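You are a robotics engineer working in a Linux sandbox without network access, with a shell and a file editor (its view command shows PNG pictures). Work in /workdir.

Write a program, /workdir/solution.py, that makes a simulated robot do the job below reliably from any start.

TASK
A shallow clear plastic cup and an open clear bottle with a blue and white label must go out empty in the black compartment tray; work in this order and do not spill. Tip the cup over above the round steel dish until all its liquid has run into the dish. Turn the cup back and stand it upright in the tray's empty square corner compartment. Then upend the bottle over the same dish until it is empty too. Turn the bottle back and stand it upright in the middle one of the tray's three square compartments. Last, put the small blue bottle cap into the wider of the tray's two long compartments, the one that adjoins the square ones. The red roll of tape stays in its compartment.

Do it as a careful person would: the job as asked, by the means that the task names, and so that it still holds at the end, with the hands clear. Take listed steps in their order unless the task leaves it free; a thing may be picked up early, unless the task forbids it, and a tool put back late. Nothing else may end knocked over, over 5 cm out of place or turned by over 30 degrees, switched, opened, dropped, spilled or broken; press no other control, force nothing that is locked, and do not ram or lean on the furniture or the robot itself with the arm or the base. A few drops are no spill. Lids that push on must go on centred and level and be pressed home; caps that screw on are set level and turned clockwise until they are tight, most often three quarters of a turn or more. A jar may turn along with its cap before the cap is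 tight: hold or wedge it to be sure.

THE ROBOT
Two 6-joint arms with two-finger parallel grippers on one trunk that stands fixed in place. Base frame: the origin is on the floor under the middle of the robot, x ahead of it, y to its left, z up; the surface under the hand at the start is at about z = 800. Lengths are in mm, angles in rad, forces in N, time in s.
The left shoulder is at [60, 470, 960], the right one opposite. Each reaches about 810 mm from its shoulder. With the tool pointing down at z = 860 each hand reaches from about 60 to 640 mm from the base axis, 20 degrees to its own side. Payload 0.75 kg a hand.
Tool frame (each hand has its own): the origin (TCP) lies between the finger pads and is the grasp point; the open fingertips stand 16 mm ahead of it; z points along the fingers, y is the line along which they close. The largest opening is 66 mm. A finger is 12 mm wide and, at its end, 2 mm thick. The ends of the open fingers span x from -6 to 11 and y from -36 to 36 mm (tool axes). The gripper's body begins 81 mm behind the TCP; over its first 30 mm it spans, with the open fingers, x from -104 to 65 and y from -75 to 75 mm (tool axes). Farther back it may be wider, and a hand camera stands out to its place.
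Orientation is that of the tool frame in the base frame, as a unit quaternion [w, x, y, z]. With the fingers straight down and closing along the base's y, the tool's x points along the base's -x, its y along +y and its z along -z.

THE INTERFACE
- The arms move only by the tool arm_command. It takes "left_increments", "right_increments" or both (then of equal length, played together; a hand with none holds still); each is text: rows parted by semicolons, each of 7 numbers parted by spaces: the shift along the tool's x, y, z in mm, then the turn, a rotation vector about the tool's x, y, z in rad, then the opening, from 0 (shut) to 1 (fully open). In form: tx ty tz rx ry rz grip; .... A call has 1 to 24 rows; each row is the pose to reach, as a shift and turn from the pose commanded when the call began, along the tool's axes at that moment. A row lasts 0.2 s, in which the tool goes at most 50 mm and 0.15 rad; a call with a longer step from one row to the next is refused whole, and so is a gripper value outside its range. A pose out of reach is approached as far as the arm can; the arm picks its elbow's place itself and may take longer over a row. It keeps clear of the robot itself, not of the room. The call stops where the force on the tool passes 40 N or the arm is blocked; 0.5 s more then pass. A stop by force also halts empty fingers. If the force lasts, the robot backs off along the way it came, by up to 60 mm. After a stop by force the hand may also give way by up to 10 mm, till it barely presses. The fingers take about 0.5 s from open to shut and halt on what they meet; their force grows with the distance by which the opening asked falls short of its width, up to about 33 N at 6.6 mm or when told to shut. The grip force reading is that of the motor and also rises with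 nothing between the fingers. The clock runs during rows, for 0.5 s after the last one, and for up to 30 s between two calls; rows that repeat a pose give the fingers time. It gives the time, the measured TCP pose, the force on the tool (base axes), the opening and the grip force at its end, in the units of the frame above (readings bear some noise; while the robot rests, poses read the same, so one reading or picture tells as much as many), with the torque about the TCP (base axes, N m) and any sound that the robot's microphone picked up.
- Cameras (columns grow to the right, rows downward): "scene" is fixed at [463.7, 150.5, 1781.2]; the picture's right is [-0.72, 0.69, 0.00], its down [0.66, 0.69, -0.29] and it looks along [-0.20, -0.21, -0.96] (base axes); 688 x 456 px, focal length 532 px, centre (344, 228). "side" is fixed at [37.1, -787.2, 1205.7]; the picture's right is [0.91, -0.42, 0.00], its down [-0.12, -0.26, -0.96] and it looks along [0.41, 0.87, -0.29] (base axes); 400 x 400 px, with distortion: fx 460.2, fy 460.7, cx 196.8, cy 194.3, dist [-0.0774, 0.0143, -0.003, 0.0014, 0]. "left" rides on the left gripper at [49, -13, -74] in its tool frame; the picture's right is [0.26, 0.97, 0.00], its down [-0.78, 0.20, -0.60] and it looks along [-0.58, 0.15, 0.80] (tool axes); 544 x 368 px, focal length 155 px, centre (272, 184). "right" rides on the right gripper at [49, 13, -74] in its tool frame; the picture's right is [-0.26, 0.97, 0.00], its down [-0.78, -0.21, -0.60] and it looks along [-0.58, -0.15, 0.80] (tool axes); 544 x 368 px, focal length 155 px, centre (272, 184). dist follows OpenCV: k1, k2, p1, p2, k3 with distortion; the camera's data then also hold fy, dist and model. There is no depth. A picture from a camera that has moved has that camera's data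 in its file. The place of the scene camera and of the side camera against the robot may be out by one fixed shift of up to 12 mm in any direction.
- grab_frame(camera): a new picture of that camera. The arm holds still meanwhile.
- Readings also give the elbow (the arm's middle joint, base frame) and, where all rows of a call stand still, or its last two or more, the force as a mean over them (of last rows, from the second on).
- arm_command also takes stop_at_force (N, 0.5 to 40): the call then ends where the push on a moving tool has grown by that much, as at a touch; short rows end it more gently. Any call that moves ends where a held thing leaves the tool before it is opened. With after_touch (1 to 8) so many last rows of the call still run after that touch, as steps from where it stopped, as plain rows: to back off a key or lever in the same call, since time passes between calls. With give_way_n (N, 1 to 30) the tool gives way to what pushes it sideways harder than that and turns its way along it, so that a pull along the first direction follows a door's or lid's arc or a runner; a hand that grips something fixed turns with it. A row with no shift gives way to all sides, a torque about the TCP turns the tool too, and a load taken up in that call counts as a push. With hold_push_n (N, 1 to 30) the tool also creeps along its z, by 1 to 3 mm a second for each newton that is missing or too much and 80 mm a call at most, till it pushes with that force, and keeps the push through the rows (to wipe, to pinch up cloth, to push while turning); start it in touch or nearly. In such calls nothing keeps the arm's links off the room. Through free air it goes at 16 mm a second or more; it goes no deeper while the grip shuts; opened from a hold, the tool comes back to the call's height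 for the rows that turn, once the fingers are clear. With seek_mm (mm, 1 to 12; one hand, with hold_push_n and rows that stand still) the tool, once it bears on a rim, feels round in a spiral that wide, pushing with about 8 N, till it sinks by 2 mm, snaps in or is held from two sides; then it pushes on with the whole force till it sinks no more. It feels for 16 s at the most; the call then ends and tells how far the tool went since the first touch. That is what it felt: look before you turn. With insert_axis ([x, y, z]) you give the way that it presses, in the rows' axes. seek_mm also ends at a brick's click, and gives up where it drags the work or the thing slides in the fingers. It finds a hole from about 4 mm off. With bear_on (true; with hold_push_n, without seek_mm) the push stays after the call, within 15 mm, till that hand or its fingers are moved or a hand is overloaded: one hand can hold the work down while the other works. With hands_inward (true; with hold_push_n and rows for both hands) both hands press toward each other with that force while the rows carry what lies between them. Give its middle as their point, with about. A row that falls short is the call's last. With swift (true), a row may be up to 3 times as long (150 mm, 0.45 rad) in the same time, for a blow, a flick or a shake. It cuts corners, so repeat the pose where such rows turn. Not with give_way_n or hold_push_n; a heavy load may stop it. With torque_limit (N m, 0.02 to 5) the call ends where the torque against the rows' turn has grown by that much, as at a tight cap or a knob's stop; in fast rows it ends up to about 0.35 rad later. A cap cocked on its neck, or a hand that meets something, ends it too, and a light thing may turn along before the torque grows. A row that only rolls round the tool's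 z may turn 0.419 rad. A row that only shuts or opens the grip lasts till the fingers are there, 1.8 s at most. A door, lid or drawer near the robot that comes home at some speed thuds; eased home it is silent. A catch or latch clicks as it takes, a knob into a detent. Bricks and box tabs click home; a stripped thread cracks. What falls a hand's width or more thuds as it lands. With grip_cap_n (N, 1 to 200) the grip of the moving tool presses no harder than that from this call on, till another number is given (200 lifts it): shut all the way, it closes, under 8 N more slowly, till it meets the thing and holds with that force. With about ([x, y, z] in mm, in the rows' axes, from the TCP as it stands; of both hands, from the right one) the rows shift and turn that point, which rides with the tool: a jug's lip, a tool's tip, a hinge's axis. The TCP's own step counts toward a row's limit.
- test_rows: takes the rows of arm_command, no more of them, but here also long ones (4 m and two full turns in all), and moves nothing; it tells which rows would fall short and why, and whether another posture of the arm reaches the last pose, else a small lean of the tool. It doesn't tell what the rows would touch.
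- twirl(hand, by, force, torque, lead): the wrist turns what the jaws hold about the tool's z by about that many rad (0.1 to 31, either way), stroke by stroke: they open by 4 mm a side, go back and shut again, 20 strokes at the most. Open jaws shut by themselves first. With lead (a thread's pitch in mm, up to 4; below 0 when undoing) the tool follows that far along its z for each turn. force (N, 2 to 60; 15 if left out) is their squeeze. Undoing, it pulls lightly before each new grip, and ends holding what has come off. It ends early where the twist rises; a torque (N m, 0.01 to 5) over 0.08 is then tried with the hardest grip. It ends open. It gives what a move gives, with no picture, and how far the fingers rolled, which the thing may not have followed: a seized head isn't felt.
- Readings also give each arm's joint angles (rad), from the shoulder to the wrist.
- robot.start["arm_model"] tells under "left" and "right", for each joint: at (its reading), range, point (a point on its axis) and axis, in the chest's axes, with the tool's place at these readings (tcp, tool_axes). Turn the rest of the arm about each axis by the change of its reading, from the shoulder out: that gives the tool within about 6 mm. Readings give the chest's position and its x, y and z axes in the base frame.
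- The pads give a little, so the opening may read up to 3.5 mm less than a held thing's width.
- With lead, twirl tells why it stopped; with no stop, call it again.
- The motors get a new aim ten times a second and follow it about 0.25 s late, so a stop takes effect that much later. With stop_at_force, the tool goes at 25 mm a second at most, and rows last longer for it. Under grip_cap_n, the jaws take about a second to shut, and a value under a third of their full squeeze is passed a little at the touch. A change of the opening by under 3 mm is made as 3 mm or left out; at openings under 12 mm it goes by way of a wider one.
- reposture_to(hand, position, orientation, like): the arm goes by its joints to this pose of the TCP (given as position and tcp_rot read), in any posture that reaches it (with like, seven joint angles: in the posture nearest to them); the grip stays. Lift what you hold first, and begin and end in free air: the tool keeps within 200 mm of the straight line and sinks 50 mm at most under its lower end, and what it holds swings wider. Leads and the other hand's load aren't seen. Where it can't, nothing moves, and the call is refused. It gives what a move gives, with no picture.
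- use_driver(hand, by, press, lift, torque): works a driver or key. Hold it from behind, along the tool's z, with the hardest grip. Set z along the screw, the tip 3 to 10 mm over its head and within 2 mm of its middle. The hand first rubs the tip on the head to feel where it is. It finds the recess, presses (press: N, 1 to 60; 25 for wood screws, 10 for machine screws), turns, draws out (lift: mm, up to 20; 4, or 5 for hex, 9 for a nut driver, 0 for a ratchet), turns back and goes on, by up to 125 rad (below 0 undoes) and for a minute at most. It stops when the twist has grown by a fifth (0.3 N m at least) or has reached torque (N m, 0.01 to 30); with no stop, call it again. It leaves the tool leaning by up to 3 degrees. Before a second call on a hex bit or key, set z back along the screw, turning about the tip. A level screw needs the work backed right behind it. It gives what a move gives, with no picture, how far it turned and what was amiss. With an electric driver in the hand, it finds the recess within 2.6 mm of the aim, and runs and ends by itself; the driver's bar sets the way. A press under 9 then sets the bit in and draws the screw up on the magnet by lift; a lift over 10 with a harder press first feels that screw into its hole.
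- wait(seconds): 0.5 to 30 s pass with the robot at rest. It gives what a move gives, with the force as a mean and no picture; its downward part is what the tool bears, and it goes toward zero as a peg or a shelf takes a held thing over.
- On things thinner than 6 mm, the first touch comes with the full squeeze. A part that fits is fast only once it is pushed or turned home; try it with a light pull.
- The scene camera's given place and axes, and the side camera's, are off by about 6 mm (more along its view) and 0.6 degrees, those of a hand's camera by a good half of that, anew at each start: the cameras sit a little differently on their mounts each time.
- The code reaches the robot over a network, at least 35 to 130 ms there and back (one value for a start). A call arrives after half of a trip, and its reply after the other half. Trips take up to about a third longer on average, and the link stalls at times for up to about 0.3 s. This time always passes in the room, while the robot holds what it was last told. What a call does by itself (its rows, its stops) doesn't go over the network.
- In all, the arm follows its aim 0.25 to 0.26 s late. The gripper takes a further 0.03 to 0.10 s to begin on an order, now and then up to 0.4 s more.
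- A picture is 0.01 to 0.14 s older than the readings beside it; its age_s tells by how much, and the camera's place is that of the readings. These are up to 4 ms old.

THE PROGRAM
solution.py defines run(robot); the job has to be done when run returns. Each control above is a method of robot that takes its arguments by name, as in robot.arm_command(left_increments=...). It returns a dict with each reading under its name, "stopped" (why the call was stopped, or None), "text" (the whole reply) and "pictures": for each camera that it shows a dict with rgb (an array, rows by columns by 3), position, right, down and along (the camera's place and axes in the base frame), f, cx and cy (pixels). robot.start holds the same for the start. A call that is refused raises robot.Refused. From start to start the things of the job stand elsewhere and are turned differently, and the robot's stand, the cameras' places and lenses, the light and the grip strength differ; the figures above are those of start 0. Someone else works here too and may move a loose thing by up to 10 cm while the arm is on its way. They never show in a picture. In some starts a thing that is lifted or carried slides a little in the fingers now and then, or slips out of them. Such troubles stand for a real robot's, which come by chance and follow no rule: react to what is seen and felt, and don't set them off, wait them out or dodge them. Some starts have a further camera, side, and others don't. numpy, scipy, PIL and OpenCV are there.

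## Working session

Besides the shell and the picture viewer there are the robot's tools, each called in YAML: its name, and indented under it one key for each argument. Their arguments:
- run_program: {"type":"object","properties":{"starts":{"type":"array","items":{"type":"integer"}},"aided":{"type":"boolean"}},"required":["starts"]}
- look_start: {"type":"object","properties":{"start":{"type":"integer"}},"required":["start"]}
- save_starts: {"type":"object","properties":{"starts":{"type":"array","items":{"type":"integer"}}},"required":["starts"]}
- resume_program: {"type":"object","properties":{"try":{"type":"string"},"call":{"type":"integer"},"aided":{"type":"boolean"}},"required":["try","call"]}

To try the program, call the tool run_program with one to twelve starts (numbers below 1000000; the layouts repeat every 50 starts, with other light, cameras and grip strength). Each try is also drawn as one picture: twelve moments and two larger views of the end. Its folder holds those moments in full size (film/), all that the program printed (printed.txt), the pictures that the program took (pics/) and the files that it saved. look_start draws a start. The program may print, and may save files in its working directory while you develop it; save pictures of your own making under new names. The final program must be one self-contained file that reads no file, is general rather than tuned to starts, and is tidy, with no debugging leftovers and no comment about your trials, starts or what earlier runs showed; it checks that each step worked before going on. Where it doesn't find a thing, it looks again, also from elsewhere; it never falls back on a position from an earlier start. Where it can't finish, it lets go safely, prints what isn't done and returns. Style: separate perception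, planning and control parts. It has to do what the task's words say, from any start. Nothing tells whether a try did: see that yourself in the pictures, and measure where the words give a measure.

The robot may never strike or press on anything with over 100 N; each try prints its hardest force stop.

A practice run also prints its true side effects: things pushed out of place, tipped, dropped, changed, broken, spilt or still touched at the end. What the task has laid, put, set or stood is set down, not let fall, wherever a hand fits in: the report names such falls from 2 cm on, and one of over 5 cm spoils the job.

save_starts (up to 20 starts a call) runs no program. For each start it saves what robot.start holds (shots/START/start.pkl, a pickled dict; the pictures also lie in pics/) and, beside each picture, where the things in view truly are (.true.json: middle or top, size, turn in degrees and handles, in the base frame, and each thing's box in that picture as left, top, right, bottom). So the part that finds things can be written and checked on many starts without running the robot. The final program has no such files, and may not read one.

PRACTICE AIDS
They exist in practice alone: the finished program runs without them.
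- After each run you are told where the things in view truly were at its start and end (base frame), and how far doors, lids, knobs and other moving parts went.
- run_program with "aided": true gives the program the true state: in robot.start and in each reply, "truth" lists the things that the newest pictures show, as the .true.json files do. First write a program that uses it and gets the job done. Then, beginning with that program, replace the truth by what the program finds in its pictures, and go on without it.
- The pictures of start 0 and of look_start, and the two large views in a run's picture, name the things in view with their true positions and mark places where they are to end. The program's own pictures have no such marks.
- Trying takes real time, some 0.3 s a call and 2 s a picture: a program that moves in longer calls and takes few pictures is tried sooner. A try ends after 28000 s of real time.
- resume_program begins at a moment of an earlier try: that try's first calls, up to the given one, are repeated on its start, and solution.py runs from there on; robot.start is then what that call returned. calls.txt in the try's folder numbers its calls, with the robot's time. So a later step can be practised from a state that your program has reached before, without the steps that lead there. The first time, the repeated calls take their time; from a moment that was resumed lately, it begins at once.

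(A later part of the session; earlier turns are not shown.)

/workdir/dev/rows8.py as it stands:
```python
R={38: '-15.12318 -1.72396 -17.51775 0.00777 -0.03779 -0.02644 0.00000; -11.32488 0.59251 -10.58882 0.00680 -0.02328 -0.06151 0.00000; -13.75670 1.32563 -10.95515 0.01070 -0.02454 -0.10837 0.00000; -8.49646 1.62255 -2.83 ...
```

```bash
cd /workdir; cat src/p8_job.py
```

```text
# ======================================================================================
# The job
# ======================================================================================

ORDER = ("cup", "bottle", "cap")
ATTEMPTS = 10
GRIP_WIDTHS = {"cup": (1.0, 9.0), "bottle": (44.0, 58.0), "cap": (19.0, 31.0)}
MOST_SLIDES = {"cup": 5.0, "bottle": 8.0, "cap": 5.0}


class Job:
    def __init__(self, robot):
        self.eyes = Eyes(robot)
        self.estimate = self.eyes.estimate
        self.arms = {hand: Arm(robot, self.estimate, hand) for hand in HANDS}
        self.arm, self.grip = None, None    # the working arm and its grip
        self.origin = None                  # where it took what it holds: the thing's pose, and its joint angles
        self.way_out = None                 # while its fingers are among things, the way to draw them out
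        self.spots = np.zeros((0, 3))       # bare places on the bench
        self.failures = []                  # hands and grips with which something went wrong
        self.troubled, self.seated, self.done = False, False, set()

    def obstacles(self, arm):
        return Obstacles(self.estimate, arm.hand, self.arms[other_hand(arm.hand)].joints)

    def held(self, name):
        """The pose of the held thing in the tool frame."""
        return self.estimate.relative(name, self.arm.hand)

    def tips(self, arm):
        name = self.estimate.held_by(arm.hand)
        return tip_balls(max(arm.gap, arm.width), name, self.held(name) if name else None)

    def holds(self, name):
        low, high = GRIP_WIDTHS[name]
        return self.arm.gap == 0 and low < self.arm.width < high

    def has_slid(self, name):
        """Whether the held thing has slid so far that it had better be taken anew."""
        now, taken = inverse(self.held(name)), inverse(self.grip.thing)
        slid = now[2, 3] - taken[2, 3] > MOST_SLIDES[name] or apart(now, taken)[1] > 0.25
        return slid and len(self.failures) < 4

    def check_hold(self, name):
        if not self.holds(name):
            raise Trouble("the %s isn't in the fingers" % name)

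    def travel(self, arm, joints):
        """Go through free air to a posture, with any held thing upright."""
        if arm.adrift:
            with contextlib.suppress(Trouble):
                arm.reposture(arm.joints)
        name = self.estimate.held_by(arm.hand)
        axis = self.held(name)[:3, 2] if name else None
        path = plan_transit(self.obstacles(arm), arm.joints, joints, self.tips(arm), axis)
        self.way_out = None
        arm.follow(path[1:], 0.7 if name in self.eyes.full else 1.0)
        if name:
            self.check_hold(name)

    def unseen(self, names, twice=False):
        """Those of the things that neither the hand's camera nor the one above shows where they should be."""
        missing, lost = set(names), set(self.eyes.lost)
        for camera in ("scene", self.arm.hand) if twice else (self.arm.hand, "scene"):
            if missing or twice:
                missing -= self.eyes.look(camera, names if twice else missing)
        if self.eyes.lost - lost:
            raise Trouble("the %s has been moved" % " and the ".join(self.eyes.lost - lost))
        return missing

    def confirm(self, *names, twice=False):
        """Make sure that these things are where they are thought to be, if need be from a step back."""
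        arm, joints = self.arm, self.arm.joints
        missing = self.unseen(names, twice)
        if not missing:
            return
        note("aside", *missing)
        if self.way_out is None:
            self.travel(arm, aside_posture(self.obstacles(arm), joints, self.tips(arm)))
        else:
            arm.go(shifted(arm.tool, 35 * self.way_out), tolerance=5)
        missing = self.unseen(missing)
        if missing:
            self.eyes.lost |= {name for name in missing if self.estimate.stands(name)}
            raise Trouble("the %s isn't where it was" % " and the ".join(missing))
        if self.way_out is None:
            self.travel(arm, joints)

    def survey(self, needed):
        """Find all things from above, and the needed ones from elsewhere if that fails."""
        picture = self.eyes.picture("scene")
        missing = set(needed) - self.eyes.fit(picture, THINGS, search=True)
        self.spots = bare_spots(self.estimate, picture)
        for arm in self.arms.values():
            if missing and not self.estimate.held_by(arm.hand):
                note("lookout", arm.hand, *missing)
                self.eyes.look(arm.hand)
                for posture in LOOKOUTS:
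                    if missing:
                        self.travel(arm, posture)
                        missing -= self.eyes.look(arm.hand, missing, search=True)
                self.travel(arm, PARK)
        if missing:
            raise Trouble("the %s isn't to be seen" % " and the ".join(missing))

    def approach(self, name, hand, grip):
        """Bring a hand to a thing, and correct its aim at each station."""
        estimate, arm = self.estimate, self.arms[hand]
        self.arm, self.grip = arm, grip
        note("errand", name, hand, np.degrees(np.arcsin(-grip.thing[2, 2])))
        self.eyes.look(hand)
        plan = plan_pick(self.obstacles(arm), name, estimate.frame(name), grip)
        if np.isinf(plan.cost):
            raise Trouble("the %s hand can't get at the %s" % (hand, name))
        spin = inverse(estimate.frame(name)) @ plan.tool[-1] @ grip.thing

        def aim(station):
            return estimate.frame(name) @ spin @ pose(station) @ inverse(grip.thing)

        self.travel(arm, plan.joints[0])
        self.confirm(name, twice=True)
        arm.jaws(grip.gap)
        self.way_out = unit(plan.tool[1, :3, 3] - plan.tool[-1, :3, 3])
        for station in grip.approach[1:]:
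            arm.go(aim(station))
            self.confirm(name)
        arm.go(aim(grip.approach[-1]))

    def pick(self, name):
        eyes = self.eyes
        hand, grip = choose_grip(self.estimate, name, eyes.tape_end, name in eyes.full, self.spots, self.failures)
        self.approach(name, hand, grip)
        arm = self.arm
        arm.jaws(0)
        note("gripped", name, arm.width)
        self.check_hold(name)
        foot = self.estimate.frame(name)[:3, 3]
        eyes.take(name, hand, grip.thing)
        eyes.look(hand, [name])
        self.origin, self.way_out = (pose(foot, self.estimate.frame(name)[:3, :3]), arm.joints), Z
        arm.go(shifted(arm.tool, 30 * Z), tolerance=5)
        self.check_hold(name)
        self.confirm(name)

    def pour(self, name):
        """Empty the held thing into the dish. False if that can't be done as it is held."""
        estimate, arm = self.estimate, self.arm
        for _ in range(4):
            thing, dish = self.held(name), estimate.frame("dish")[:3, 3]
            plan = plan_pour(self.obstacles(arm), name, dish, thing)
            if np.isinf(plan.cost) or self.has_slid(name):
                return False
            self.travel(arm, plan.joints[0])
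            self.confirm(name, "dish", twice=True)
            slide, twist = apart(thing, self.held(name))
            if slide < 4 and twist < 0.08 and np.linalg.norm(dish - estimate.frame("dish")[:3, 3]) < 4:
                break
        else:
            raise Trouble("the %s can't be lined up with the dish" % name)
        tilts = tilt(plan.tool @ thing)
        first = max(np.argmax(tilts > POURS[name].runs_from), 1)
        speeds = np.where((tilts > POURS[name].runs_from) & (tilts < POURS[name].runs_to), POUR_SPEEDS[name], 0.8)
        note("pour", name, plan.cost, np.degrees(tilts[-1]))
        try:
            arm.follow(plan.joints[:first], 0.8)
            arm.follow(plan.joints[first:], speeds[first:])
            arm.rest(3)
            self.eyes.look(arm.hand, [name])
            note("tilt", np.degrees(tilt(estimate.frame(name))))
            if self.holds(name) and tilt(estimate.frame(name)) > FULL_TILTS[name].min() - 0.15:
                self.eyes.full.discard(name)
        finally:
            arm.follow(plan.joints[np.abs(plan.joints - arm.joints).sum(1).argmin()::-1], 0.8)
        self.check_hold(name)
        if name in self.eyes.full:
            raise Trouble("the %s wasn't tipped far enough" % name)
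        self.confirm(name)
        return True

    def place(self, name, base, goals):
        """Set the held thing down on the tray or the bench, at one of goals(thing). False if none can be reached."""
        estimate, arm, watched = self.estimate, self.arm, {name, base} - {"bench"}
        for _ in range(3):
            thing, before = self.held(name), estimate.frame(base)
            plan = plan_place(self.obstacles(arm), name, *goals(thing), thing)
            if np.isinf(plan.cost):
                return False
            goal = inverse(before) @ plan.tool[-1] @ thing
            self.travel(arm, plan.joints[0])
            self.confirm(*watched, twice=True)
            if np.all(np.less(apart(thing, self.held(name)), (4, 0.12))):
                break

        def aim(up):
            return shifted(estimate.frame(base) @ goal, up * Z) @ inverse(self.held(name))

        note("goal", name, goal[:3, 3])
        self.way_out = Z
        for height in (42, 22):
            arm.go(aim(max(height - goal[2, 3], 7)))
            self.check_hold(name)
            self.confirm(*watched, twice=height > 30)
        arm.go(aim(0), touching=name == "bottle" or goal[2, 3] < 7)
        self.eyes.look(arm.hand, [name])
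        place = estimate.relative(name, base)
        note("release", name, place[:3, 3] - goal[:3, 3], np.degrees(tilt(place) - tilt(goal)))
        if (place[2, 3] > goal[2, 3] + 7 or tilt(place) > tilt(goal) + 0.15) and len(self.failures) < 4:
            raise Trouble("the %s has caught on something" % name)
        self.release(name)
        return True

    def seat_cup(self):
        """The cup is a tight fit and may catch on the tray's walls: press it lightly onto the floor."""
        self.approach("cup", *choose_press(self.estimate, self.failures))
        arm = self.arm
        depth = PRESS_FROM + self.estimate.relative("cup", "tray")[2, 3] - TRAY_FLOOR + PRESS_BEYOND
        arm.go(shifted(arm.tool, -depth * Z), touching=True)
        snap(arm.hand)
        self.seated = True
        self.eyes.set_down("cup", 2)
        self.withdraw()

    def put_back(self, name):
        """Set the held thing down where it was taken from."""
        arm, (frame, joints) = self.arm, self.origin
        tool = frame @ inverse(self.held(name))
        self.failures.append((arm.hand, self.grip.name))
        if apart(arm.tool, tool)[0] > 35:
            self.travel(arm, reach(arm.hand, shifted(tool, 30 * Z), joints))
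        self.way_out = Z
        arm.go(tool, touching=True)
        self.release(name)

    def release(self, name):
        self.way_out = self.estimate.frame(name)[:3, :3] @ unit(self.grip.approach[1])
        self.eyes.set_down(name, 3)
        self.seated = self.seated and name != "cup"
        self.arm.jaws(RELEASE_GAPS[name])
        self.withdraw()

    def withdraw(self):
        """Back the empty hand out the way it came, and park it."""
        arm = self.arm
        if self.way_out is not None:
            arm.go(shifted(arm.tool, 65 * self.way_out), tolerance=8)
            self.eyes.look(arm.hand)
        self.travel(arm, PARK)
        arm.jaws(FULL_GAP)
        self.arm = None

    def recover(self):
        """After a trouble, get the working arm out of the way, with whatever it still holds."""
        estimate, arm = self.estimate, self.arm
        name = estimate.held_by(arm.hand)
        self.failures.append((arm.hand, self.grip.name))
        arm.rest()
        if name and not self.holds(name):
            self.eyes.set_down(name, 15)
        self.eyes.look("scene", THINGS, search=True)
        if estimate.held_by(arm.hand):
            arm.go(shifted(arm.tool, 40 * Z), tolerance=8)
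            self.travel(arm, waiting_posture(arm.hand, self.held(name)))
        else:
            if arm.gap == 0:
                arm.jaws(self.grip.gap)
            self.way_out = Z if self.way_out is None else self.way_out
            self.withdraw()

    def deliver(self, name):
        """Empty the held thing and set it in the tray, or else set it where it can be taken anew."""
        estimate, tape_end = self.estimate, self.eyes.tape_end
        if name not in self.eyes.full or self.pour(name):
            if self.place(name, "tray", lambda thing: tray_goals(name, estimate.frame("tray"), tape_end, thing)):
                return
        if not self.has_slid(name):
            goals = bench_goals(stopovers(estimate, name, tape_end, self.spots))
            if self.place(name, "bench", lambda thing: goals):
                return
        note("putback", name)
        self.put_back(name)

    def attempt(self, name):
        """Carry on with a thing from wherever it is now. True once it is seen in its place."""
        estimate, eyes = self.estimate, self.eyes
        full, held = name in eyes.full, estimate.is_held(name)
        self.survey(["tray"] + ["dish"] * full + [name] * (not held))
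        if not held:
            if in_compartment(name, estimate.relative(name, "tray"), eyes.tape_end) and not full:
                if name != "cup" or self.seated:
                    return True
                self.seat_cup()
                return False
            self.pick(name)
            if self.has_slid(name):
                note("slid", name)
                self.put_back(name)
                return False
        self.deliver(name)
        return False

    def put_away(self, name):
        self.done.discard(name)
        self.failures.clear()
        for _ in range(ATTEMPTS):
            try:
                if self.troubled and self.arm:
                    self.recover()
                self.troubled = False
                if self.attempt(name):
                    self.done.add(name)
                    return True
            except Trouble as trouble:
                print("%s: %s" % (name, trouble))
                note("TROUBLE", trouble)
                self.troubled = True
        return False

    def give_up(self):
        """Set down what is still held, and get the hand clear."""
        for _ in range(3):
            try:
                if self.arm:
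                    self.recover()
                if self.arm:
                    self.put_back(self.estimate.held_by(self.arm.hand))
            except Trouble as trouble:
                print(trouble)

    def run(self):
        for hand in HANDS[::-1]:
            try:
                self.arms[hand].reposture(PARK)
            except Trouble:
                self.arms[hand].follow([PARK])
        # The second round finds each thing in its place, or mends what a later step has upset.
        if not all(self.put_away(name) for name in 2 * ORDER):
            self.give_up()

    def report(self):
        left = ["empty the " + name for name in ORDER if name in self.eyes.full]
        left += ["put the %s in its compartment" % name for name in ORDER if name not in self.done]
        print("Not done: %s." % "; ".join(left) if left else "Done.")


def run(robot):
    job = Job(robot)
    try:
        job.run()
    except Trouble as trouble:
        print(trouble)
    job.report()
```

```bash
cd /workdir; ls runs | tail -30; ls runs/016_start8; cut -c1-200 runs/016_start8/calls.txt | head -40; cat dev/wrap.py
```

```text
013_start129
013_start130
013_start132
013_start17
013_start20
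014_start0
014_start1
014_start2
014_start3
014_start4
014_start7
015_start2
015_start5
015_start6
015_start8
015_start9
016_start3
016_start4
016_start5
016_start8
017_start8
018_start8
019_start8
020_start8
021_start8
022_start8
023_start8
024_start8
025_start8
026_start8
calls.txt
film
film.png
log.pkl
pics
printed.txt
solution.py
1 2.1 s reposture_to
2 4.1 s reposture_to
3 4.3 s grab_frame
4 28.3 s grab_frame
5 35.6 s arm_command
6 37.1 s arm_command
7 37.3 s grab_frame
8 37.7 s grab_frame
9 40.6 s arm_command
10 42.7 s arm_command
11 42.9 s grab_frame
12 45.8 s arm_command
13 46.0 s grab_frame
14 48.1 s arm_command
15 50.1 s arm_command
16 50.3 s grab_frame
17 53.1 s arm_command
18 53.3 s grab_frame
19 61.0 s arm_command
20 66.3 s arm_command
21 66.5 s grab_frame
22 66.9 s grab_frame
23 70.8 s arm_command
24 76.4 s arm_command
25 80.7 s arm_command
26 84.4 s arm_command
27 84.6 s grab_frame
28 90.9 s arm_command
29 96.3 s arm_command
30 97.7 s arm_command
31 97.9 s grab_frame
32 104.4 s arm_command
33 105.5 s arm_command
34 107.2 s arm_command
35 109.2 s arm_command
36 110.1 s arm_command
37 110.3 s grab_frame
38 113.4 s arm_command
39 116.1 s arm_command
40 116.2 s grab_frame


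# ---- development only ----
import pickle, traceback
LOG, DEV = [], {}
def note(*a): LOG.append(dict(call='note', text=' '.join(str(np.round(x, 2)) if isinstance(x, (float, np.ndarray)) else str(x) for x in a)))
def snap(*cams):
    for c in cams:
        try: DEV['robot'].grab_frame(camera=c)
        except Exception: pass
class Logged:
    def __init__(s, robot):
        s._r, s.Refused = robot, robot.Refused
        s.start = s._add('start', {}, robot.start)
    def _add(s, name, kw, r):
        d = {k: v for k, v in r.items() if k not in ('pictures', 'arm_model')}
        d['call'], d['kw'] = name, kw
        if name in ('start', 'grab_frame'):
            d['pictures'] = {c: dict(p, rgb=cv2.imencode('.png', p['rgb'])[1]) for c, p in r['pictures'].items()}
        if 'est' in DEV and name == 'grab_frame': d['est'] = copy.deepcopy(DEV['est'].__dict__)
        LOG.append(d)
        return {k: v for k, v in r.items() if k != 'truth'}
    def __getattr__(s, name):
        return lambda **kw: s._add(name, kw, getattr(s._r, name)(**kw))
_init, _follow, _run = Estimate.__init__, Arm.follow, run
def _i(s, start): _init(s, start); DEV['est'] = s
def logged(s, picture, m):
    [d for d in LOG if d['call'] == 'grab_frame' and picture.camera in d['pictures']][-1].update(post=copy.deepcopy(s.estimate.__dict__), match=dict(m._asdict(), mean=0, covariance=0))
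def _w(s, path, *a, **k):
    _follow(s, path, *a, **k); LOG[-1].update(hand=s.hand, miss=path[-1] - s.joints, off=s.tool[:3, 3] - forward(s.hand, path[-1])[:3, 3], goal=path[-1])
Estimate.__init__, Arm.follow = _i, _w
def run(robot):
    DEV['robot'] = Logged(robot)
    try: _run(DEV['robot'])
    except Exception: print(traceback.format_exc()[-900:])
    finally: pickle.dump(LOG, open('log.pkl', 'wb'))
import os, re
START = int((re.findall(r'start(\d+)', os.getcwd()) or [-1])[-1])
```

```bash
cd /workdir; cat src/p1_kin.py src/p2_shapes.py
```

```text
"""Empty a cup and a bottle into the steel dish, stand both in the parts tray, and add the cap.

Parts: geometry and kinematics, perception, planning, control, the job.
Lengths are in mm, angles in rad. Poses are 4 x 4 matrices; most functions also take stacks of them.
"""
import contextlib
import copy
import itertools
from collections import namedtuple

import cv2
import numpy as np
from scipy.spatial.transform import Rotation

# ======================================================================================
# Geometry and kinematics
# ======================================================================================

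X, Y, Z = np.eye(3)


class Trouble(Exception):
    """A step didn't work, or can't be planned."""


def unit(v):
    return v / np.maximum(np.linalg.norm(v, axis=-1, keepdims=True), 1e-9)


def turn(vector):
    """Rotation matrices of rotation vectors."""
    v = np.asarray(vector, float)
    angle = np.linalg.norm(v, axis=-1)[..., None, None]
    x, y, z = np.moveaxis(unit(v), -1, 0)
    cross = np.stack([0 * x, -z, y, z, 0 * x, -x, -y, x, 0 * x], -1).reshape(v.shape[:-1] + (3, 3))
    return np.eye(3) + np.sin(angle) * cross + (1 - np.cos(angle)) * cross @ cross


def about(axis, angle):
    return turn(np.asarray(angle, float)[..., None] * axis)


def turn_vector(rotation):
    return Rotation.from_matrix(rotation).as_rotvec()


def pose(position=(0, 0, 0), rotation=np.eye(3)):
    position = np.asarray(position, float)
    result = np.zeros(np.broadcast_shapes(position.shape[:-1], rotation.shape[:-2]) + (4, 4))
    result[..., :3, :3], result[..., :3, 3], result[..., 3, 3] = rotation, position, 1
    return result


def inverse(frame):
    rotation = np.swapaxes(frame[..., :3, :3], -1, -2)
    return pose(-(rotation @ frame[..., :3, 3:])[..., 0], rotation)


def nudge(six):
    """The pose of a shift and a rotation vector."""
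    return pose(six[..., :3], turn(six[..., 3:]))


def apply(frame, points):
    """Points (n x 3) of a frame in its parent's axes."""
    return points @ np.swapaxes(frame[..., :3, :3], -1, -2) + frame[..., None, :3, 3]


def shifted(frame, shift):
    return pose(frame[..., :3, 3] + shift, frame[..., :3, :3])


def blend(a, b, shares):
    """Poses on the straight way from a to b."""
    shares = np.asarray(shares, float)[:, None]
    swing = turn_vector(b[:3, :3] @ a[:3, :3].T)
    return pose(a[:3, 3] + shares * (b[:3, 3] - a[:3, 3]), turn(shares * swing) @ a[:3, :3])


def apart(a, b):
    """Distance and angle between poses."""
    trace = np.sum(a[..., :3, :3] * b[..., :3, :3], axis=(-1, -2))
    return (np.linalg.norm(a[..., :3, 3] - b[..., :3, 3], axis=-1),
            np.arccos(np.clip((trace - 1) / 2, -1, 1)))


def flat(angle):
    """Level unit vectors at these headings."""
    angle = np.asarray(angle, float)
    return np.stack([np.cos(angle), np.sin(angle), 0 * angle], -1)


def tilt(frame):
    return np.arccos(np.clip(frame[..., 2, 2], -1, 1))


HANDS = ("left", "right")
SHOULDER = {"left": np.array([60.0, 470, 960]), "right": np.array([60.0, -470, 960])}
MIRROR = {"left": -1, "right": 1}
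UPPER_ARM, FOREARM, WRIST_TO_TCP = np.array([60.0, 0, 300]), 300.0, 199.7
LEVEL_TOOL = np.array([[0.0, 0, 1], [0, 1, 0], [-1, 0, 0]])
FULL_GAP = 66.0
BENCH_Z = 800.0
# The elbow stays bent: on a stretched arm the joints' friction reads as a force that stops the move.
JOINT_LOW = np.array([-0.9, -1.6, 0.8, -2.9, -1.72, -2.92])
JOINT_HIGH = np.array([1.9, 1.15, 2.85, 2.9, 2.08, 2.92])


def other_hand(hand):
    return HANDS[1 - HANDS.index(hand)]


def tool_axes(heading, pitch, roll=0.0):
    """Tool orientation: fingers along the heading, dipped by pitch; with no roll the camera is underneath."""
    return about(Z, heading) @ about(Y, pitch) @ about(X, roll) @ LEVEL_TOOL


def heading_to(hand, point):
    way = np.asarray(point)[..., :2] - SHOULDER[hand][:2]
    return np.arctan2(way[..., 1], way[..., 0])


def arm_frames(hand, joints):
    """Frames of the upper arm, the forearm and the tool."""
    q, side = np.moveaxis(np.asarray(joints, float), -1, 0), MIRROR[hand]
    upper = about(Z, side * q[0]) @ about(Y, q[1])
    fore = upper @ about(Y, q[2] - np.pi / 2)
    wrist = fore @ about(X, side * q[3]) @ about(Y, q[4]) @ about(X, side * q[5])
    elbow = SHOULDER[hand] + upper @ UPPER_ARM
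    tcp = elbow + FOREARM * fore[..., 0] + WRIST_TO_TCP * wrist[..., 0]
    return pose(SHOULDER[hand], upper), pose(elbow, fore), pose(tcp, wrist @ LEVEL_TOOL)


def forward(hand, joints):
    return arm_frames(hand, joints)[2]


def solve(hand, tool, near=np.zeros(6)):
    """Joint angles of tool poses, with the wrist posture nearest to `near`; NaN out of reach."""
    side, upper, offset = MIRROR[hand], np.linalg.norm(UPPER_ARM), np.arctan2(UPPER_ARM[0], UPPER_ARM[2])
    way = tool[..., :3, 3] - WRIST_TO_TCP * tool[..., :3, 2] - SHOULDER[hand]
    heading, out = np.arctan2(way[..., 1], way[..., 0]), np.hypot(way[..., 0], way[..., 1])
    cosine = (out ** 2 + way[..., 2] ** 2 - upper ** 2 - FOREARM ** 2) / (2 * upper * FOREARM)
    bend = np.arccos(np.where(np.abs(cosine) <= 1, cosine, np.nan))
    lean = np.arctan2(out, way[..., 2]) - np.arctan2(FOREARM * np.sin(bend), upper + FOREARM * np.cos(bend))
    fore = about(Z, heading) @ about(Y, lean + bend - np.pi / 2)
    m = np.swapaxes(fore, -1, -2) @ tool[..., :3, :3] @ LEVEL_TOOL.T
    postures = [np.stack([side * heading, lean - offset, bend + offset,
                          side * np.arctan2(flip * m[..., 1, 0], -flip * m[..., 2, 0]),
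                          flip * np.arccos(np.clip(m[..., 0, 0], -1, 1)),
                          side * np.arctan2(flip * m[..., 0, 1], flip * m[..., 0, 2])], -1) for flip in (1, -1)]
    first, second = (np.abs(q - near)[..., 3] + np.abs(q - near)[..., 4] for q in postures)
    return np.where((first <= second)[..., None], *postures)


def reach(hand, tool, joints):
    """Joint angles for a tool pose near that of `joints`. Where the wrist is straight, the heading gives way."""
    weights, seed = np.array([1, 1, 1, 150, 150, 40]), joints
    for _ in range(6):
        frames = forward(hand, joints + np.r_[np.zeros((1, 6)), 1e-4 * np.eye(6)])
        misses = weights * np.c_[tool[:3, 3] - frames[:, :3, 3],
                                 turn_vector(tool[:3, :3] @ np.swapaxes(frames[:, :3, :3], 1, 2))]
        slopes = (misses[0] - misses[1:]) / 1e-4
        joints = joints + np.linalg.solve(slopes @ slopes.T + 25 * np.eye(6), slopes @ misses[0] + 25 * (seed - joints))
    return joints


def straight_path(hand, joints, tool):
    """Joint angles along the straight way of the tool to a pose."""
    begin, path = forward(hand, joints), [joints]
    distance, angle = apart(begin, tool)
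    for step in blend(begin, tool, np.linspace(0, 1, 2 + int(distance / 15 + angle / 0.15))[1:]):
        path.append(reach(hand, step, path[-1]))


def in_range(joints, slack=0.0):
    return np.all((joints >= JOINT_LOW - slack) & (joints <= JOINT_HIGH + slack), axis=-1)


def joint_loads(hand, joints):
    """Torques (N m) that the arm's own weight puts on its joints."""
    def heights(q):
        upper, fore, tool = arm_frames(hand, q)
        return (0.8 * apply(upper, 0.7 * UPPER_ARM[None]) + 0.73 * apply(fore, 0.6 * FOREARM * X[None])
                + 0.72 * apply(tool, np.array([[-15.0, 0, -110]])))[..., 0, 2]
    return -9.81e-3 * (heights(joints + 1e-4 * np.eye(6)) - heights(joints)) / 1e-4


def balls_along(start, end, radius, count):
    return np.c_[np.linspace(start, end, count), np.broadcast_to(radius, count)]


# The robot's shape as balls (x, y, z, radius) in the frames of its links.
UPPER_ARM_BALLS = np.r_[balls_along((0, 0, 0), (0, 0, 290), 42, 7), [[60, 0, 300, 50]]]
FOREARM_BALLS = balls_along((40, 0, 0), (300, 0, 0), 38, 8)
GRIPPER_BALLS = np.concatenate([
    balls_along((0, 0, -190), (0, 0, -125), 42, 3),
    *(balls_along((x, -58, -93), (x, 58, -93), 19, 6) for x in (-18, 10)),
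    balls_along((-45, 0, -110), (-60, 0, -115), 20, 2),
    *(balls_along((x, -9, z), (x, 9, z), 19, 2) for x, z in ((-76, -108), (-94, -121))),
    [[53, 13, -79, 15], [53, -13, -79, 15], [36, 0, -88, 15]]])
FINGER_BALLS = np.array([[4, 1, 12, 5], [2, 4, 2, 7], [0, 8, -10, 10], [-1, 12, -25, 14],
                         [-2, 17, -43, 19], [-4, 18, -63, 21]], float)


def finger_points(gap):
    """Points along the edges of the fingers' ends."""
    tip = np.array([[x, y, 17.0] for x in (-3, 9.5) for y in (0, 3)])
    root = np.array([[x, y, -25.0] for x in (-17, 18) for y in (0, 29)])
    points = np.linspace(tip, root, 22).reshape(-1, 3) + gap / 2 * Y
    return np.r_[points, points * [1, -1, 1]]


def moved_balls(frame, balls):
    centres = apply(frame, balls[:, :3])
    return np.concatenate([centres, np.broadcast_to(balls[:, 3:], centres.shape[:-1] + (1,))], -1)


def finger_balls(gap):
    return np.concatenate([(FINGER_BALLS + [0, gap / 2, 0, 0]) * [1, side, 1, 1] for side in (1, -1)])


def arm_balls(hand, joints):
    """Balls of the arm and the gripper's body, without the fingers."""
    links = zip(arm_frames(hand, joints), (UPPER_ARM_BALLS, FOREARM_BALLS, GRIPPER_BALLS))
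    return np.concatenate([moved_balls(frame, balls) for frame, balls in links], -2)


# ======================================================================================
# Perception: the things' shapes and the edges that they show
# ======================================================================================

# Each thing's frame lies in the middle of its foot, z up. Profiles are (radius, height) pairs.
CUP = np.array([[30.5, 0], [36.5, 26], [40.2, 31.8]])
CUP_POOL = np.array([31.4, 9.5])
BOTTLE = np.array([[27.3, 3], [27.3, 97], [11.3, 129], [10.5, 148]])
BOTTLE_RING = np.array([12.4, 131])
BOTTLE_BAND = np.array([77.6, 89])
BOTTLE_POOL = np.array([26.8, 14])
DISH = np.array([[37.5, 0], [44.8, 33.3]])
DISH_FLOOR = np.array([33.8, 6])
CAP = np.array([[13.8, 0.5], [13.2, 14.5]])
TAPE = np.array([[31.6, 0], [31.6, 19.5]])
TAPE_HOLE = np.array([20.0])
# The tray's y runs along its long side, its x from the square compartments to the long ones.
TRAY = np.array([84.6, 119.8, 16.6])          # half width, half length, corner radius
TRAY_WALL = np.array([[0.0, 32], [11, 0]])    # (inset, height)
TRAY_FLOOR, TRAY_TOP, SQUARES_X, SQUARE_PITCH, LONG_X = 4.0, 32.6, -38.0, 74.0, 21.0
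# The compartments' openings (least and most x and y): three square ones, the wide and the narrow long one.
OPENINGS = np.array([[[-80, -115], [-1, -38]], [[-80, -35.5], [-1, 35.5]], [[-80, 38], [-1, 115]],
                     [[1, -115], [41, 115]], [[43.5, -115], [80, 115]]])
# Corners of a finger's outline in the tool frame, y from its pad: outer edge, tip, tip, inner edge.
FINGER = np.array([[17.2, 20.2, -25], [8.65, 0.65, 17.9], [-1.0, 0.2, 16.4], [-22.5, 6.0, -45]])

LIGHT, BLUE, RED = range(3)
# A cue says how an edge looks: in which channel its inside differs from its outside, and by about how much.
# A ridge is a thin line. An edge with a ground counts only where its outside's brightness lies in that range.
Cue = namedtuple("Cue", "channel contrast ridge ground", defaults=(False, None))
DARK, STEEL, CLEAR, SHEEN, BRIGHT = (Cue(LIGHT, contrast) for contrast in (-0.3, -0.12, -0.06, 0.12, 0.45))
CAP_BLUE, BAND_BLUE, RING_BLUE = Cue(BLUE, 0.2), Cue(BLUE, 0.07), Cue(BLUE, 0.1, ridge=True)
TAPE_RED, CUP_TINT, LIQUID = Cue(RED, 0.2), Cue(BLUE, -0.025), Cue(RED, -0.035)
DARK_ON_LIT = DARK._replace(ground=(0.62, 9))
CAP_FOOT, CAP_BRIM = DARK._replace(ground=(0.4, 9)), Cue(BLUE, 0.12, ground=(0, 0.33))
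# How the same edges look against other backgrounds than the bench.
ELSEWHERE = {CUP_TINT: SHEEN, CLEAR: SHEEN, STEEL: BRIGHT, CAP_BLUE: DARK, DARK: CAP_BLUE, CAP_FOOT: CAP_BLUE,
             RING_BLUE: DARK._replace(ridge=True)}

# Points of an edge, with the way along it and the way out of the thing.
Edge = namedtuple("Edge", "points along outward cue")


def part(edge, keep):
    return Edge(edge.points[keep], edge.along[keep], edge.outward[keep], edge.cue)


def ring(radius, height, cue, count=24):
    outward = flat((np.arange(count) + 0.5) * 2 * np.pi / count)
    return Edge(radius * outward + height * Z, np.cross(Z, outward), outward, cue)


def silhouette(levels, eye):
    """Of the level outlines of a convex thing, the parts that lie outermost as seen from the eye."""
    ways = np.array([level.points for level in levels]) - eye
    out, down = np.sum(ways * levels[0].outward, -1), -ways[..., 2]
    outermost = np.arctan2(out, np.where(down[:, :1].sum() > 0, down, -down)).argmax(0)
    return [part(level, outermost == k) for k, level in enumerate(levels)]


def flanks(low, high, eye, cue, count):
    """The two side lines of a cone's silhouette."""
    slope, distance = (high[0] - low[0]) / (high[1] - low[1]), np.hypot(eye[0], eye[1])
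    cosine = (low[0] + slope * (eye[2] - low[1])) / max(distance, 1e-6)
    edges = []
    for side in (1, -1) if abs(cosine) < 0.9 else ():
        outward = flat(np.arctan2(eye[1], eye[0]) + side * np.arccos(cosine))
        ends = [r * outward + z * Z for r, z in (low, high)]
        points = np.linspace(*ends, count + 2)[1:-1]
        edges.append(Edge(points, 0 * points + unit(ends[1] - ends[0]), 0 * points + outward, cue))
    return edges


def tray_edges(eye):
    half_x, half_y, radius = TRAY
    corners = np.array([[1, 1, 0], [-1, 1, 0], [-1, -1, 0], [1, -1, 0]]) * [half_x - radius, half_y - radius, 0]
    centres, headings = [], []
    for k, count in enumerate((11, 16, 11, 16)):
        centres += [corners[k]] * 2 + list(np.linspace(corners[k], corners[(k + 1) % 4], count))
        headings += [k + 1 / 3, k + 2 / 3] + [k + 1] * count
    outward = flat(np.array(headings) * np.pi / 2)
    cue = DARK if np.linalg.norm(eye) > 600 else DARK_ON_LIT
    return silhouette([Edge(np.array(centres) + (radius - inset) * outward + z * Z, np.cross(Z, outward),
                            outward, cue) for inset, z in TRAY_WALL], eye)


def crossing(points, eye, height):
    """Where the lines of sight to these points pass this height."""
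    shares = (height - points[:, 2:]) / np.maximum(eye[2] - points[:, 2:], 1e-3)
    return (points + shares * (eye - points))[:, :2]


def compartment(points, margin=0.0):
    """Which compartment lies under each point (tray frame); -1 for a wall, -2 beside the tray."""
    places = points[..., None, :2]
    within = np.all((places > OPENINGS[:, 0] + margin) & (places < OPENINGS[:, 1] - margin), -1)
    return np.where(within.any(-1), within.argmax(-1), np.where(np.all(np.abs(points[..., :2]) < TRAY[:2], -1), -1, -2))


def behind_walls(points, eye):
    """Which points (tray frame) the tray's walls hide."""
    return (points[:, 2] < TRAY_TOP - 1) & (compartment(points) != compartment(crossing(points, eye, TRAY_TOP)))


def behind_round(profile, points, eye):
    """Which points a round thing hides (all in its frame)."""
    rays, lengths = unit(points - eye), np.linalg.norm(points - eye, axis=1, keepdims=True)
    depths = (rays @ (profile[[0, -1], 1].mean() * Z - eye))[:, None] + np.linspace(-60, 60, 49)
    x, y, z = np.moveaxis(eye + rays[:, None] * depths[..., None], -1, 0)
    inside = np.hypot(x, y) < np.interp(z, profile[:, 1], profile[:, 0], left=0, right=0)
    return np.any(inside & (depths > 0) & (depths < lengths), 1)


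def tape_edges(eye):
    hole = ring(TAPE_HOLE[0], TAPE[1, 1], TAPE_RED, 12)
    edges = [silhouette([ring(*level, TAPE_RED, 16) for level in TAPE], eye)[1], hole._replace(outward=-hole.outward)]
    return [part(edge, np.abs(crossing(edge.points, eye, 30)).max(1) < 35) for edge in edges]


def dish_edges(eye):
    rim, floor = ring(*DISH[1], STEEL, 32), ring(*DISH_FLOOR, SHEEN, 24)
    rim = silhouette([ring(*DISH[0], STEEL, 32), rim], eye)[1]
    floor = part(floor, np.linalg.norm(crossing(floor.points, eye, DISH[1, 1]), axis=1) < DISH[1, 0] - 4)
    return [rim, floor, *flanks(*DISH, eye, STEEL, 4)]


def cap_edges(eye):
    foot, top = silhouette([ring(*CAP[0], CAP_FOOT, 24), ring(*CAP[1], CAP_BLUE, 24)], eye)
    brim = Edge(foot.outward * CAP[1, 0] + CAP[1, 1] * Z, foot.along, foot.outward, CAP_BRIM)
    return [foot, top, brim] if eye[2] > CAP[1, 1] + 20 else [foot, top]


def cup_edges(eye):
    foot, rim = (ring(*level, CUP_TINT, 48) for level in CUP[::2])
    outline = silhouette([foot, rim], eye)
    return [outline[0], rim if eye[2] > CUP[2, 1] + 25 else outline[1], *flanks(CUP[0], CUP[1], eye, CUP_TINT, 4)]


def pool_edges(radius):
    return lambda eye: [ring(radius[0], 0, LIQUID, 24)] if eye[2] > 0.3 * np.hypot(eye[0], eye[1]) else []


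def bottle_edges(eye):
    low, high = (ring(BOTTLE[0, 0], z, BAND_BLUE, 12) for z in BOTTLE_BAND)
    shoulder = silhouette([ring(*level, CLEAR, 16) for level in BOTTLE[:3]], eye)[1]
    edges = [ring(*BOTTLE_RING, RING_BLUE, 32), *flanks(BOTTLE[0], BOTTLE[1], eye, CLEAR, 14)]
    if eye[2] > BOTTLE[-1, 1]:
        edges.append(shoulder)
    if abs(eye[2] - BOTTLE_BAND[0]) < 2 * np.hypot(eye[0], eye[1]):
        edges += [low._replace(outward=0 * low.points - Z), high._replace(outward=0 * low.points + Z)]
    return edges


def finger_corners(gap):
    return [(FINGER + gap / 2 * Y) * [1, side, 1] for side in (1, -1)]


def finger_edges(gap):
    edges = []
    for side, corners in zip((1, -1), finger_corners(gap)):
        for k, shares, outward in ((0, np.linspace(0.45, 0.95, 7), X), (1, np.array([0.35, 0.65]), -side * Y),
                                   (2, np.linspace(0.06, 0.85, 9), -side * Y)):
            points = corners[k] + shares[:, None] * (corners[k + 1] - corners[k])
            edges.append(Edge(points, 0 * points + unit(corners[k + 1] - corners[k]), 0 * points + outward, DARK))
    return edges


EDGES = {"tray": tray_edges, "tape": tape_edges, "dish": dish_edges, "cap": cap_edges, "cup": cup_edges,
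         "bottle": bottle_edges, "cup pool": pool_edges(CUP_POOL), "bottle pool": pool_edges(BOTTLE_POOL)}
POOLS = {"cup": CUP_POOL, "bottle": BOTTLE_POOL}
PART_OF = {"tape": "tray", "cup pool": "cup", "bottle pool": "bottle"}

# The profiles of the things that hide or blur what lies behind them. The black tray shows well through the cup.
SCREENS = {"dish": np.array([[39, 0], [46.5, 33], [46, 37]]), "bottle": BOTTLE[:3] + [1, 0], "cup": CUP + [1, 0]}
SHOWS_THROUGH = {("tray", "cup"), ("tape", "cup")}
# Colours that a thing has to show: (radius, height) of a ring on or round it, channel, least and most value.
TONES = {"cap": [((10, 15), BLUE, 0.15, 1.5), ((7, 15), RED, -1, -0.08),
                 ((20, 10), BLUE, -0.3, 0.1), ((27, 10), BLUE, -0.3, 0.1)],
         "dish": [((38, 26), LIGHT, 0.25, 1.0), ((38, 26), RED, -0.08, 0.08), ((38, 26), BLUE, -0.08, 0.1),
                  ((15, 26), LIGHT, 0.3, 2.5)]}
```

```bash
cd /workdir; cat > dev/stub_head.py <<'EOF'
import numpy as np
from scipy.spatial.transform import Rotation as Ro
def T(row):
    m=np.eye(4); m[:3,3]=row[:3]; m[:3,:3]=Ro.from_rotvec(row[3:6]).as_matrix(); return m
def rows(i): return [T(np.array(r.split(),float)) for r in R[i].split(';')]
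def chain(ids):
    out=[np.eye(4)]
    for i in ids:
        b=out[-1]; out+= [b@m for m in rows(i)]
    return out
class S:
    def __init__(s,robot,cur): s.r,s.cur=robot,cur
    def go(s,poses):
        for k in range(0,len(poses),24):
            st=[np.linalg.inv(s.cur)@p for p in poses[k:k+24]]
            t='; '.join(' '.join('%.5f'%v for v in np.r_[m[:3,3],Ro.from_matrix(m[:3,:3]).as_rotvec(),0]) for m in st)
            r=s.r.arm_command(left_increments=t); s.cur=poses[k:k+24][-1]; print(r['t'],r['stopped'],r.get('sound'), r['text'][-150:])
EOF
cat dev/rows8.py dev/stub_head.py > solution.py; cat >> solution.py <<'EOF'
def run(robot):
    P=chain([38]); s=S(robot,P[-1])
    s.go(P[::-1][1:])
    robot.wait(seconds=25)
    robot.grab_frame(camera="left")
EOF
```

```text
(no output)
```

resume_program:
  try: "016_start8"
  call: 23

```text
start 8: the program ran to its end; ended at 100 s after 3 calls; force stops 0; side effects: scrap cup is still touched; picture: runs/027_start8/film.png
truly, at the start (base frame, mm): clear scrap cup middle [330.0, 266.0, 816.0], turned -23.0 degrees; steel dish middle [339.0, 56.0, 818.0], turned 139.0 degrees; tray top [347.0, -106.0, 804.0], turned -90.0 degrees; alcohol bottle middle [463.0, 181.0, 874.0], turned -155.0 degrees; tray top [347.0, -180.0, 804.0], turned -90.0 degrees; lid middle [490.0, 60.0, 808.0], turned -90.0 degrees; tray top [406.0, -180.0, 804.0], turned -90.0 degrees; parts tray middle [385.0, -180.0, 817.0], turned -90.0 degrees; insulating tape middle [347.0, -254.0, 813.0], turned -90.0 degrees; blue battery plug middle [585.0, -29.0, 804.0], turned 0.0 degrees; flight battery middle [585.0, 100.0, 814.0], turned -90.0 degrees; red lead of the blue battery middle [596.0, 25.0, 804.0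]; black lead of the blue battery middle [606.0, 25.0, 803.0]
truly, at the end (base frame, mm): clear scrap cup middle [320.0, 29.0, 864.0], turned -133.0 degrees; steel dish middle [339.0, 56.0, 818.0], turned 139.0 degrees; tray top [347.0, -106.0, 804.0], turned -90.0 degrees; alcohol bottle middle [463.0, 181.0, 874.0], turned -155.0 degrees; tray top [347.0, -180.0, 804.0], turned -90.0 degrees; lid middle [490.0, 60.0, 808.0], turned -90.0 degrees; tray top [406.0, -180.0, 804.0], turned -90.0 degrees; parts tray middle [385.0, -180.0, 817.0], turned -90.0 degrees; insulating tape middle [347.0, -254.0, 813.0], turned -90.0 degrees; blue battery plug middle [585.0, -29.0, 804.0], turned 0.0 degrees; flight battery middle [585.0, 100.0, 814.0], turned -90.0 degrees; red lead of the blue battery middle [596.0, 25.0, 804.0]; black lead of the blue battery middle [606.0, 25.0, 803.0]; tail tricopter motor middle [627.0, -483.0, 866.0], turned to -0.0 degrees (shut 0.0, open 360.0); clockwise spare propeller middle [390.0, -660.0, 803.0], turned -78.0 degrees; anticlockwise spare propeller middle [330.0, -660.0, 803.0], turned -96.0 degrees
truly, parts that move: tail tricopter motor turns from 0 (shut) to 360 (open) degrees: -0 at the start, -0 to -0 on the way, -0 at the end
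73.8 None None  allow a turn about the tool's z of: [3.665, -2.443]
chest position: [0.1, 0.2, 960.1]
chest axes: [[1.0, 0.0, 0.0], [0.0, 1.0, 0.0], [0.0, 0.0, 1.0]]
```

```bash
cd /workdir; cat dev/rows8.py dev/stub_head.py > solution.py; cat >> solution.py <<'EOF'
def run(robot):
    P=chain([38]); s=S(robot,P[-1])
    for k in range(4):
        robot.grab_frame(camera="left")
        robot.wait(seconds=30)
    robot.grab_frame(camera="left")
    s.go(P[::-1][1:])
    robot.wait(seconds=25)
    robot.grab_frame(camera="left")
    robot.grab_frame(camera="scene")
EOF
```

```text
(no output)
```

resume_program:
  try: "016_start8"
  call: 23

```text
start 8: the program ran to its end; ended at 223 s after 13 calls; force stops 0; side effects: scrap cup is still touched; picture: runs/028_start8/film.png
truly, at the start (base frame, mm): clear scrap cup middle [330.0, 266.0, 816.0], turned -23.0 degrees; steel dish middle [339.0, 56.0, 818.0], turned 139.0 degrees; tray top [347.0, -106.0, 804.0], turned -90.0 degrees; alcohol bottle middle [463.0, 181.0, 874.0], turned -155.0 degrees; tray top [347.0, -180.0, 804.0], turned -90.0 degrees; lid middle [490.0, 60.0, 808.0], turned -90.0 degrees; tray top [406.0, -180.0, 804.0], turned -90.0 degrees; parts tray middle [385.0, -180.0, 817.0], turned -90.0 degrees; insulating tape middle [347.0, -254.0, 813.0], turned -90.0 degrees; blue battery plug middle [585.0, -29.0, 804.0], turned 0.0 degrees; flight battery middle [585.0, 100.0, 814.0], turned -90.0 degrees; red lead of the blue battery middle [596.0, 25.0, 804.0]; black lead of the blue battery middle [606.0, 25.0, 803.0]
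truly, at the end (base frame, mm): clear scrap cup middle [320.0, 28.0, 863.0], turned -135.0 degrees; steel dish middle [339.0, 56.0, 818.0], turned 139.0 degrees; tray top [347.0, -106.0, 804.0], turned -90.0 degrees; alcohol bottle middle [463.0, 181.0, 874.0], turned -155.0 degrees; tray top [347.0, -180.0, 804.0], turned -90.0 degrees; lid middle [490.0, 60.0, 808.0], turned -90.0 degrees; tray top [406.0, -180.0, 804.0], turned -90.0 degrees; parts tray middle [385.0, -180.0, 817.0], turned -90.0 degrees; insulating tape middle [347.0, -254.0, 813.0], turned -90.0 degrees; blue battery plug middle [585.0, -29.0, 804.0], turned 0.0 degrees; flight battery middle [585.0, 100.0, 814.0], turned -90.0 degrees; red lead of the blue battery middle [596.0, 25.0, 804.0]; black lead of the blue battery middle [606.0, 25.0, 803.0]; tail tricopter motor middle [627.0, -483.0, 866.0], turned to -0.0 degrees (shut 0.0, open 360.0); clockwise spare propeller middle [390.0, -660.0, 803.0], turned -78.0 degrees; anticlockwise spare propeller middle [330.0, -660.0, 803.0], turned -96.0 degrees
truly, parts that move: tail tricopter motor turns from 0 (shut) to 360 (open) degrees: -0 at the start, -0 to -0 on the way, -0 at the end
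197.3 None None  allow a turn about the tool's z of: [3.665, -2.443]
chest position: [0.1, 0.2, 960.1]
chest axes: [[1.0, 0.0, 0.0], [0.0, 1.0, 0.0], [0.0, 0.0, 1.0]]
```

```bash
cd /workdir; ls runs/028_start8/pics runs/027_start8/pics; python3 -c "
import cv2,glob,numpy as np
fs=sorted(glob.glob('runs/028_start8/pics/*left.png'))+sorted(glob.glob('runs/027_start8/pics/*left.png'))[-1:]
print(fs)
ims=[cv2.resize(cv2.imread(f)[90:290,150:420],None,fx=2.2,fy=2.2,interpolation=cv2.INTER_CUBIC) for f in fs]
ims=[ims[i] for i in (0,1,2,4,-2,-1)]
cv2.imwrite('dev/m1.png',np.vstack([np.hstack(ims[:3]),np.hstack(ims[3:])]))
"
```

```text
runs/027_start8/pics:
037_left.json
037_left.png

runs/028_start8/pics:
033_left.json
033_left.png
036_left.json
036_left.png
039_left.json
039_left.png
042_left.json
042_left.png
045_left.json
045_left.png
049_left.json
049_left.png
050_scene.json
050_scene.png
['runs/028_start8/pics/033_left.png', 'runs/028_start8/pics/036_left.png', 'runs/028_start8/pics/039_left.png', 'runs/028_start8/pics/042_left.png', 'runs/028_start8/pics/045_left.png', 'runs/028_start8/pics/049_left.png', 'runs/027_start8/pics/037_left.png']
```

View /workdir/dev/m1.png

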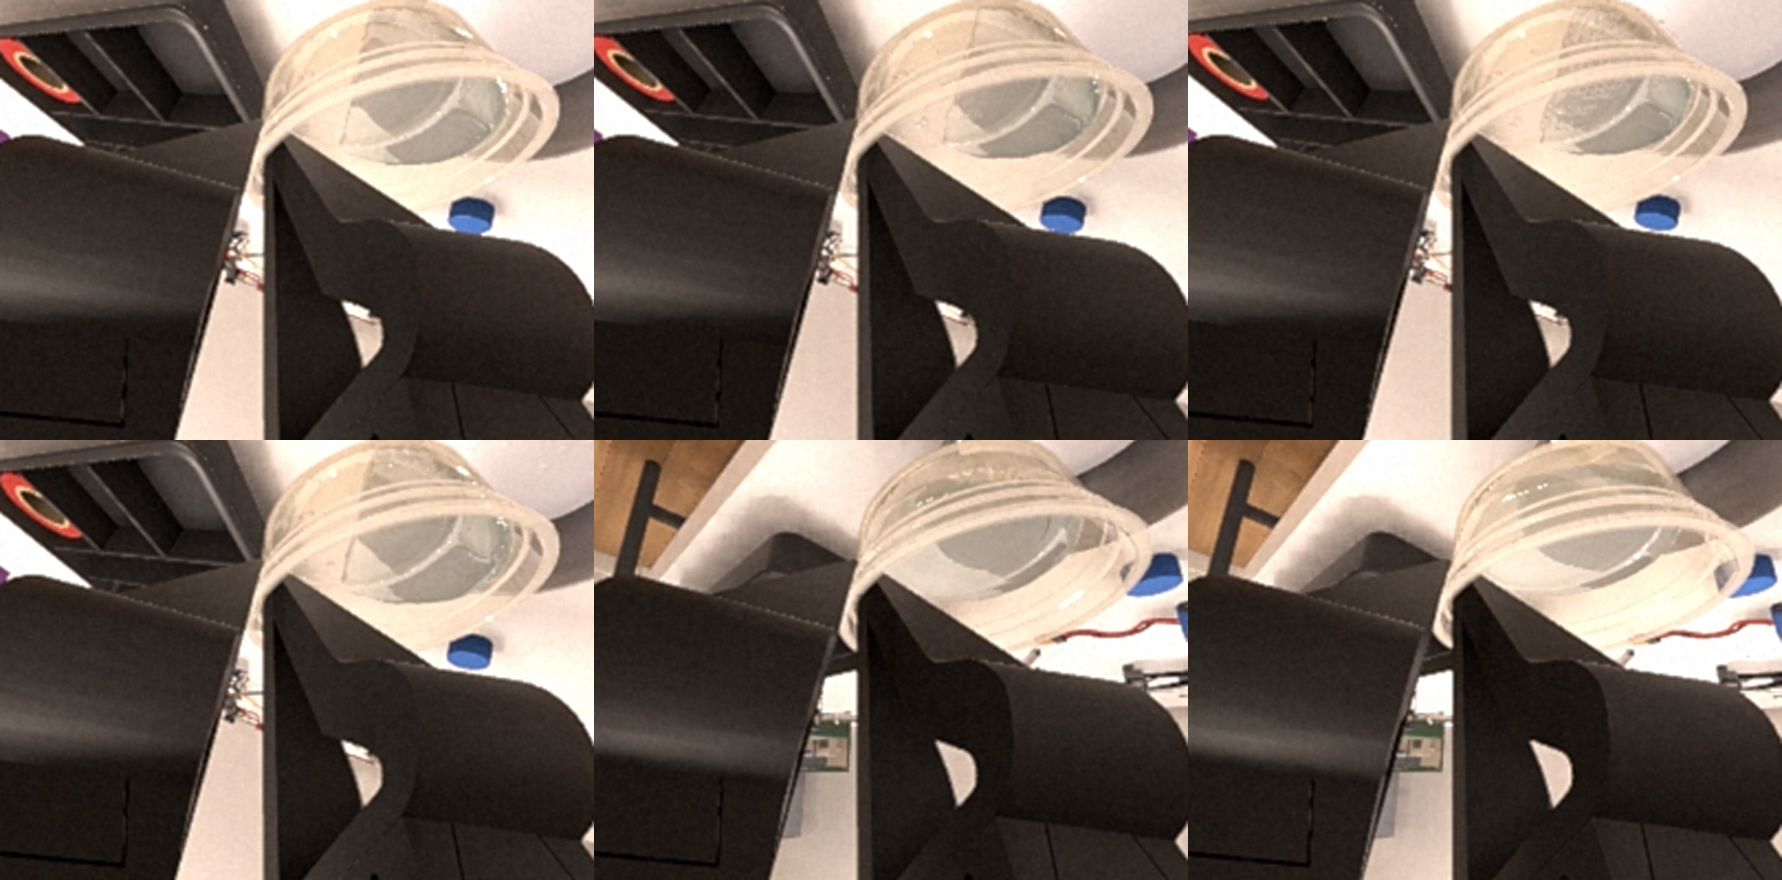

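```bash
cd /workdir; cat dev/rows8.py dev/stub_head.py > solution.py; cat >> solution.py <<'EOF'
def run(robot):
    for k in range(24):
        robot.grab_frame(camera="left")
        r=robot.wait(seconds=1.0)
        print(r['t'],r['left_finger_gap'],r['left_gripper_force'],r['left_position'],r['left_wrist_force'],r.get('sound'))
    print(r['text'])
EOF
```

```text
(no output)
```

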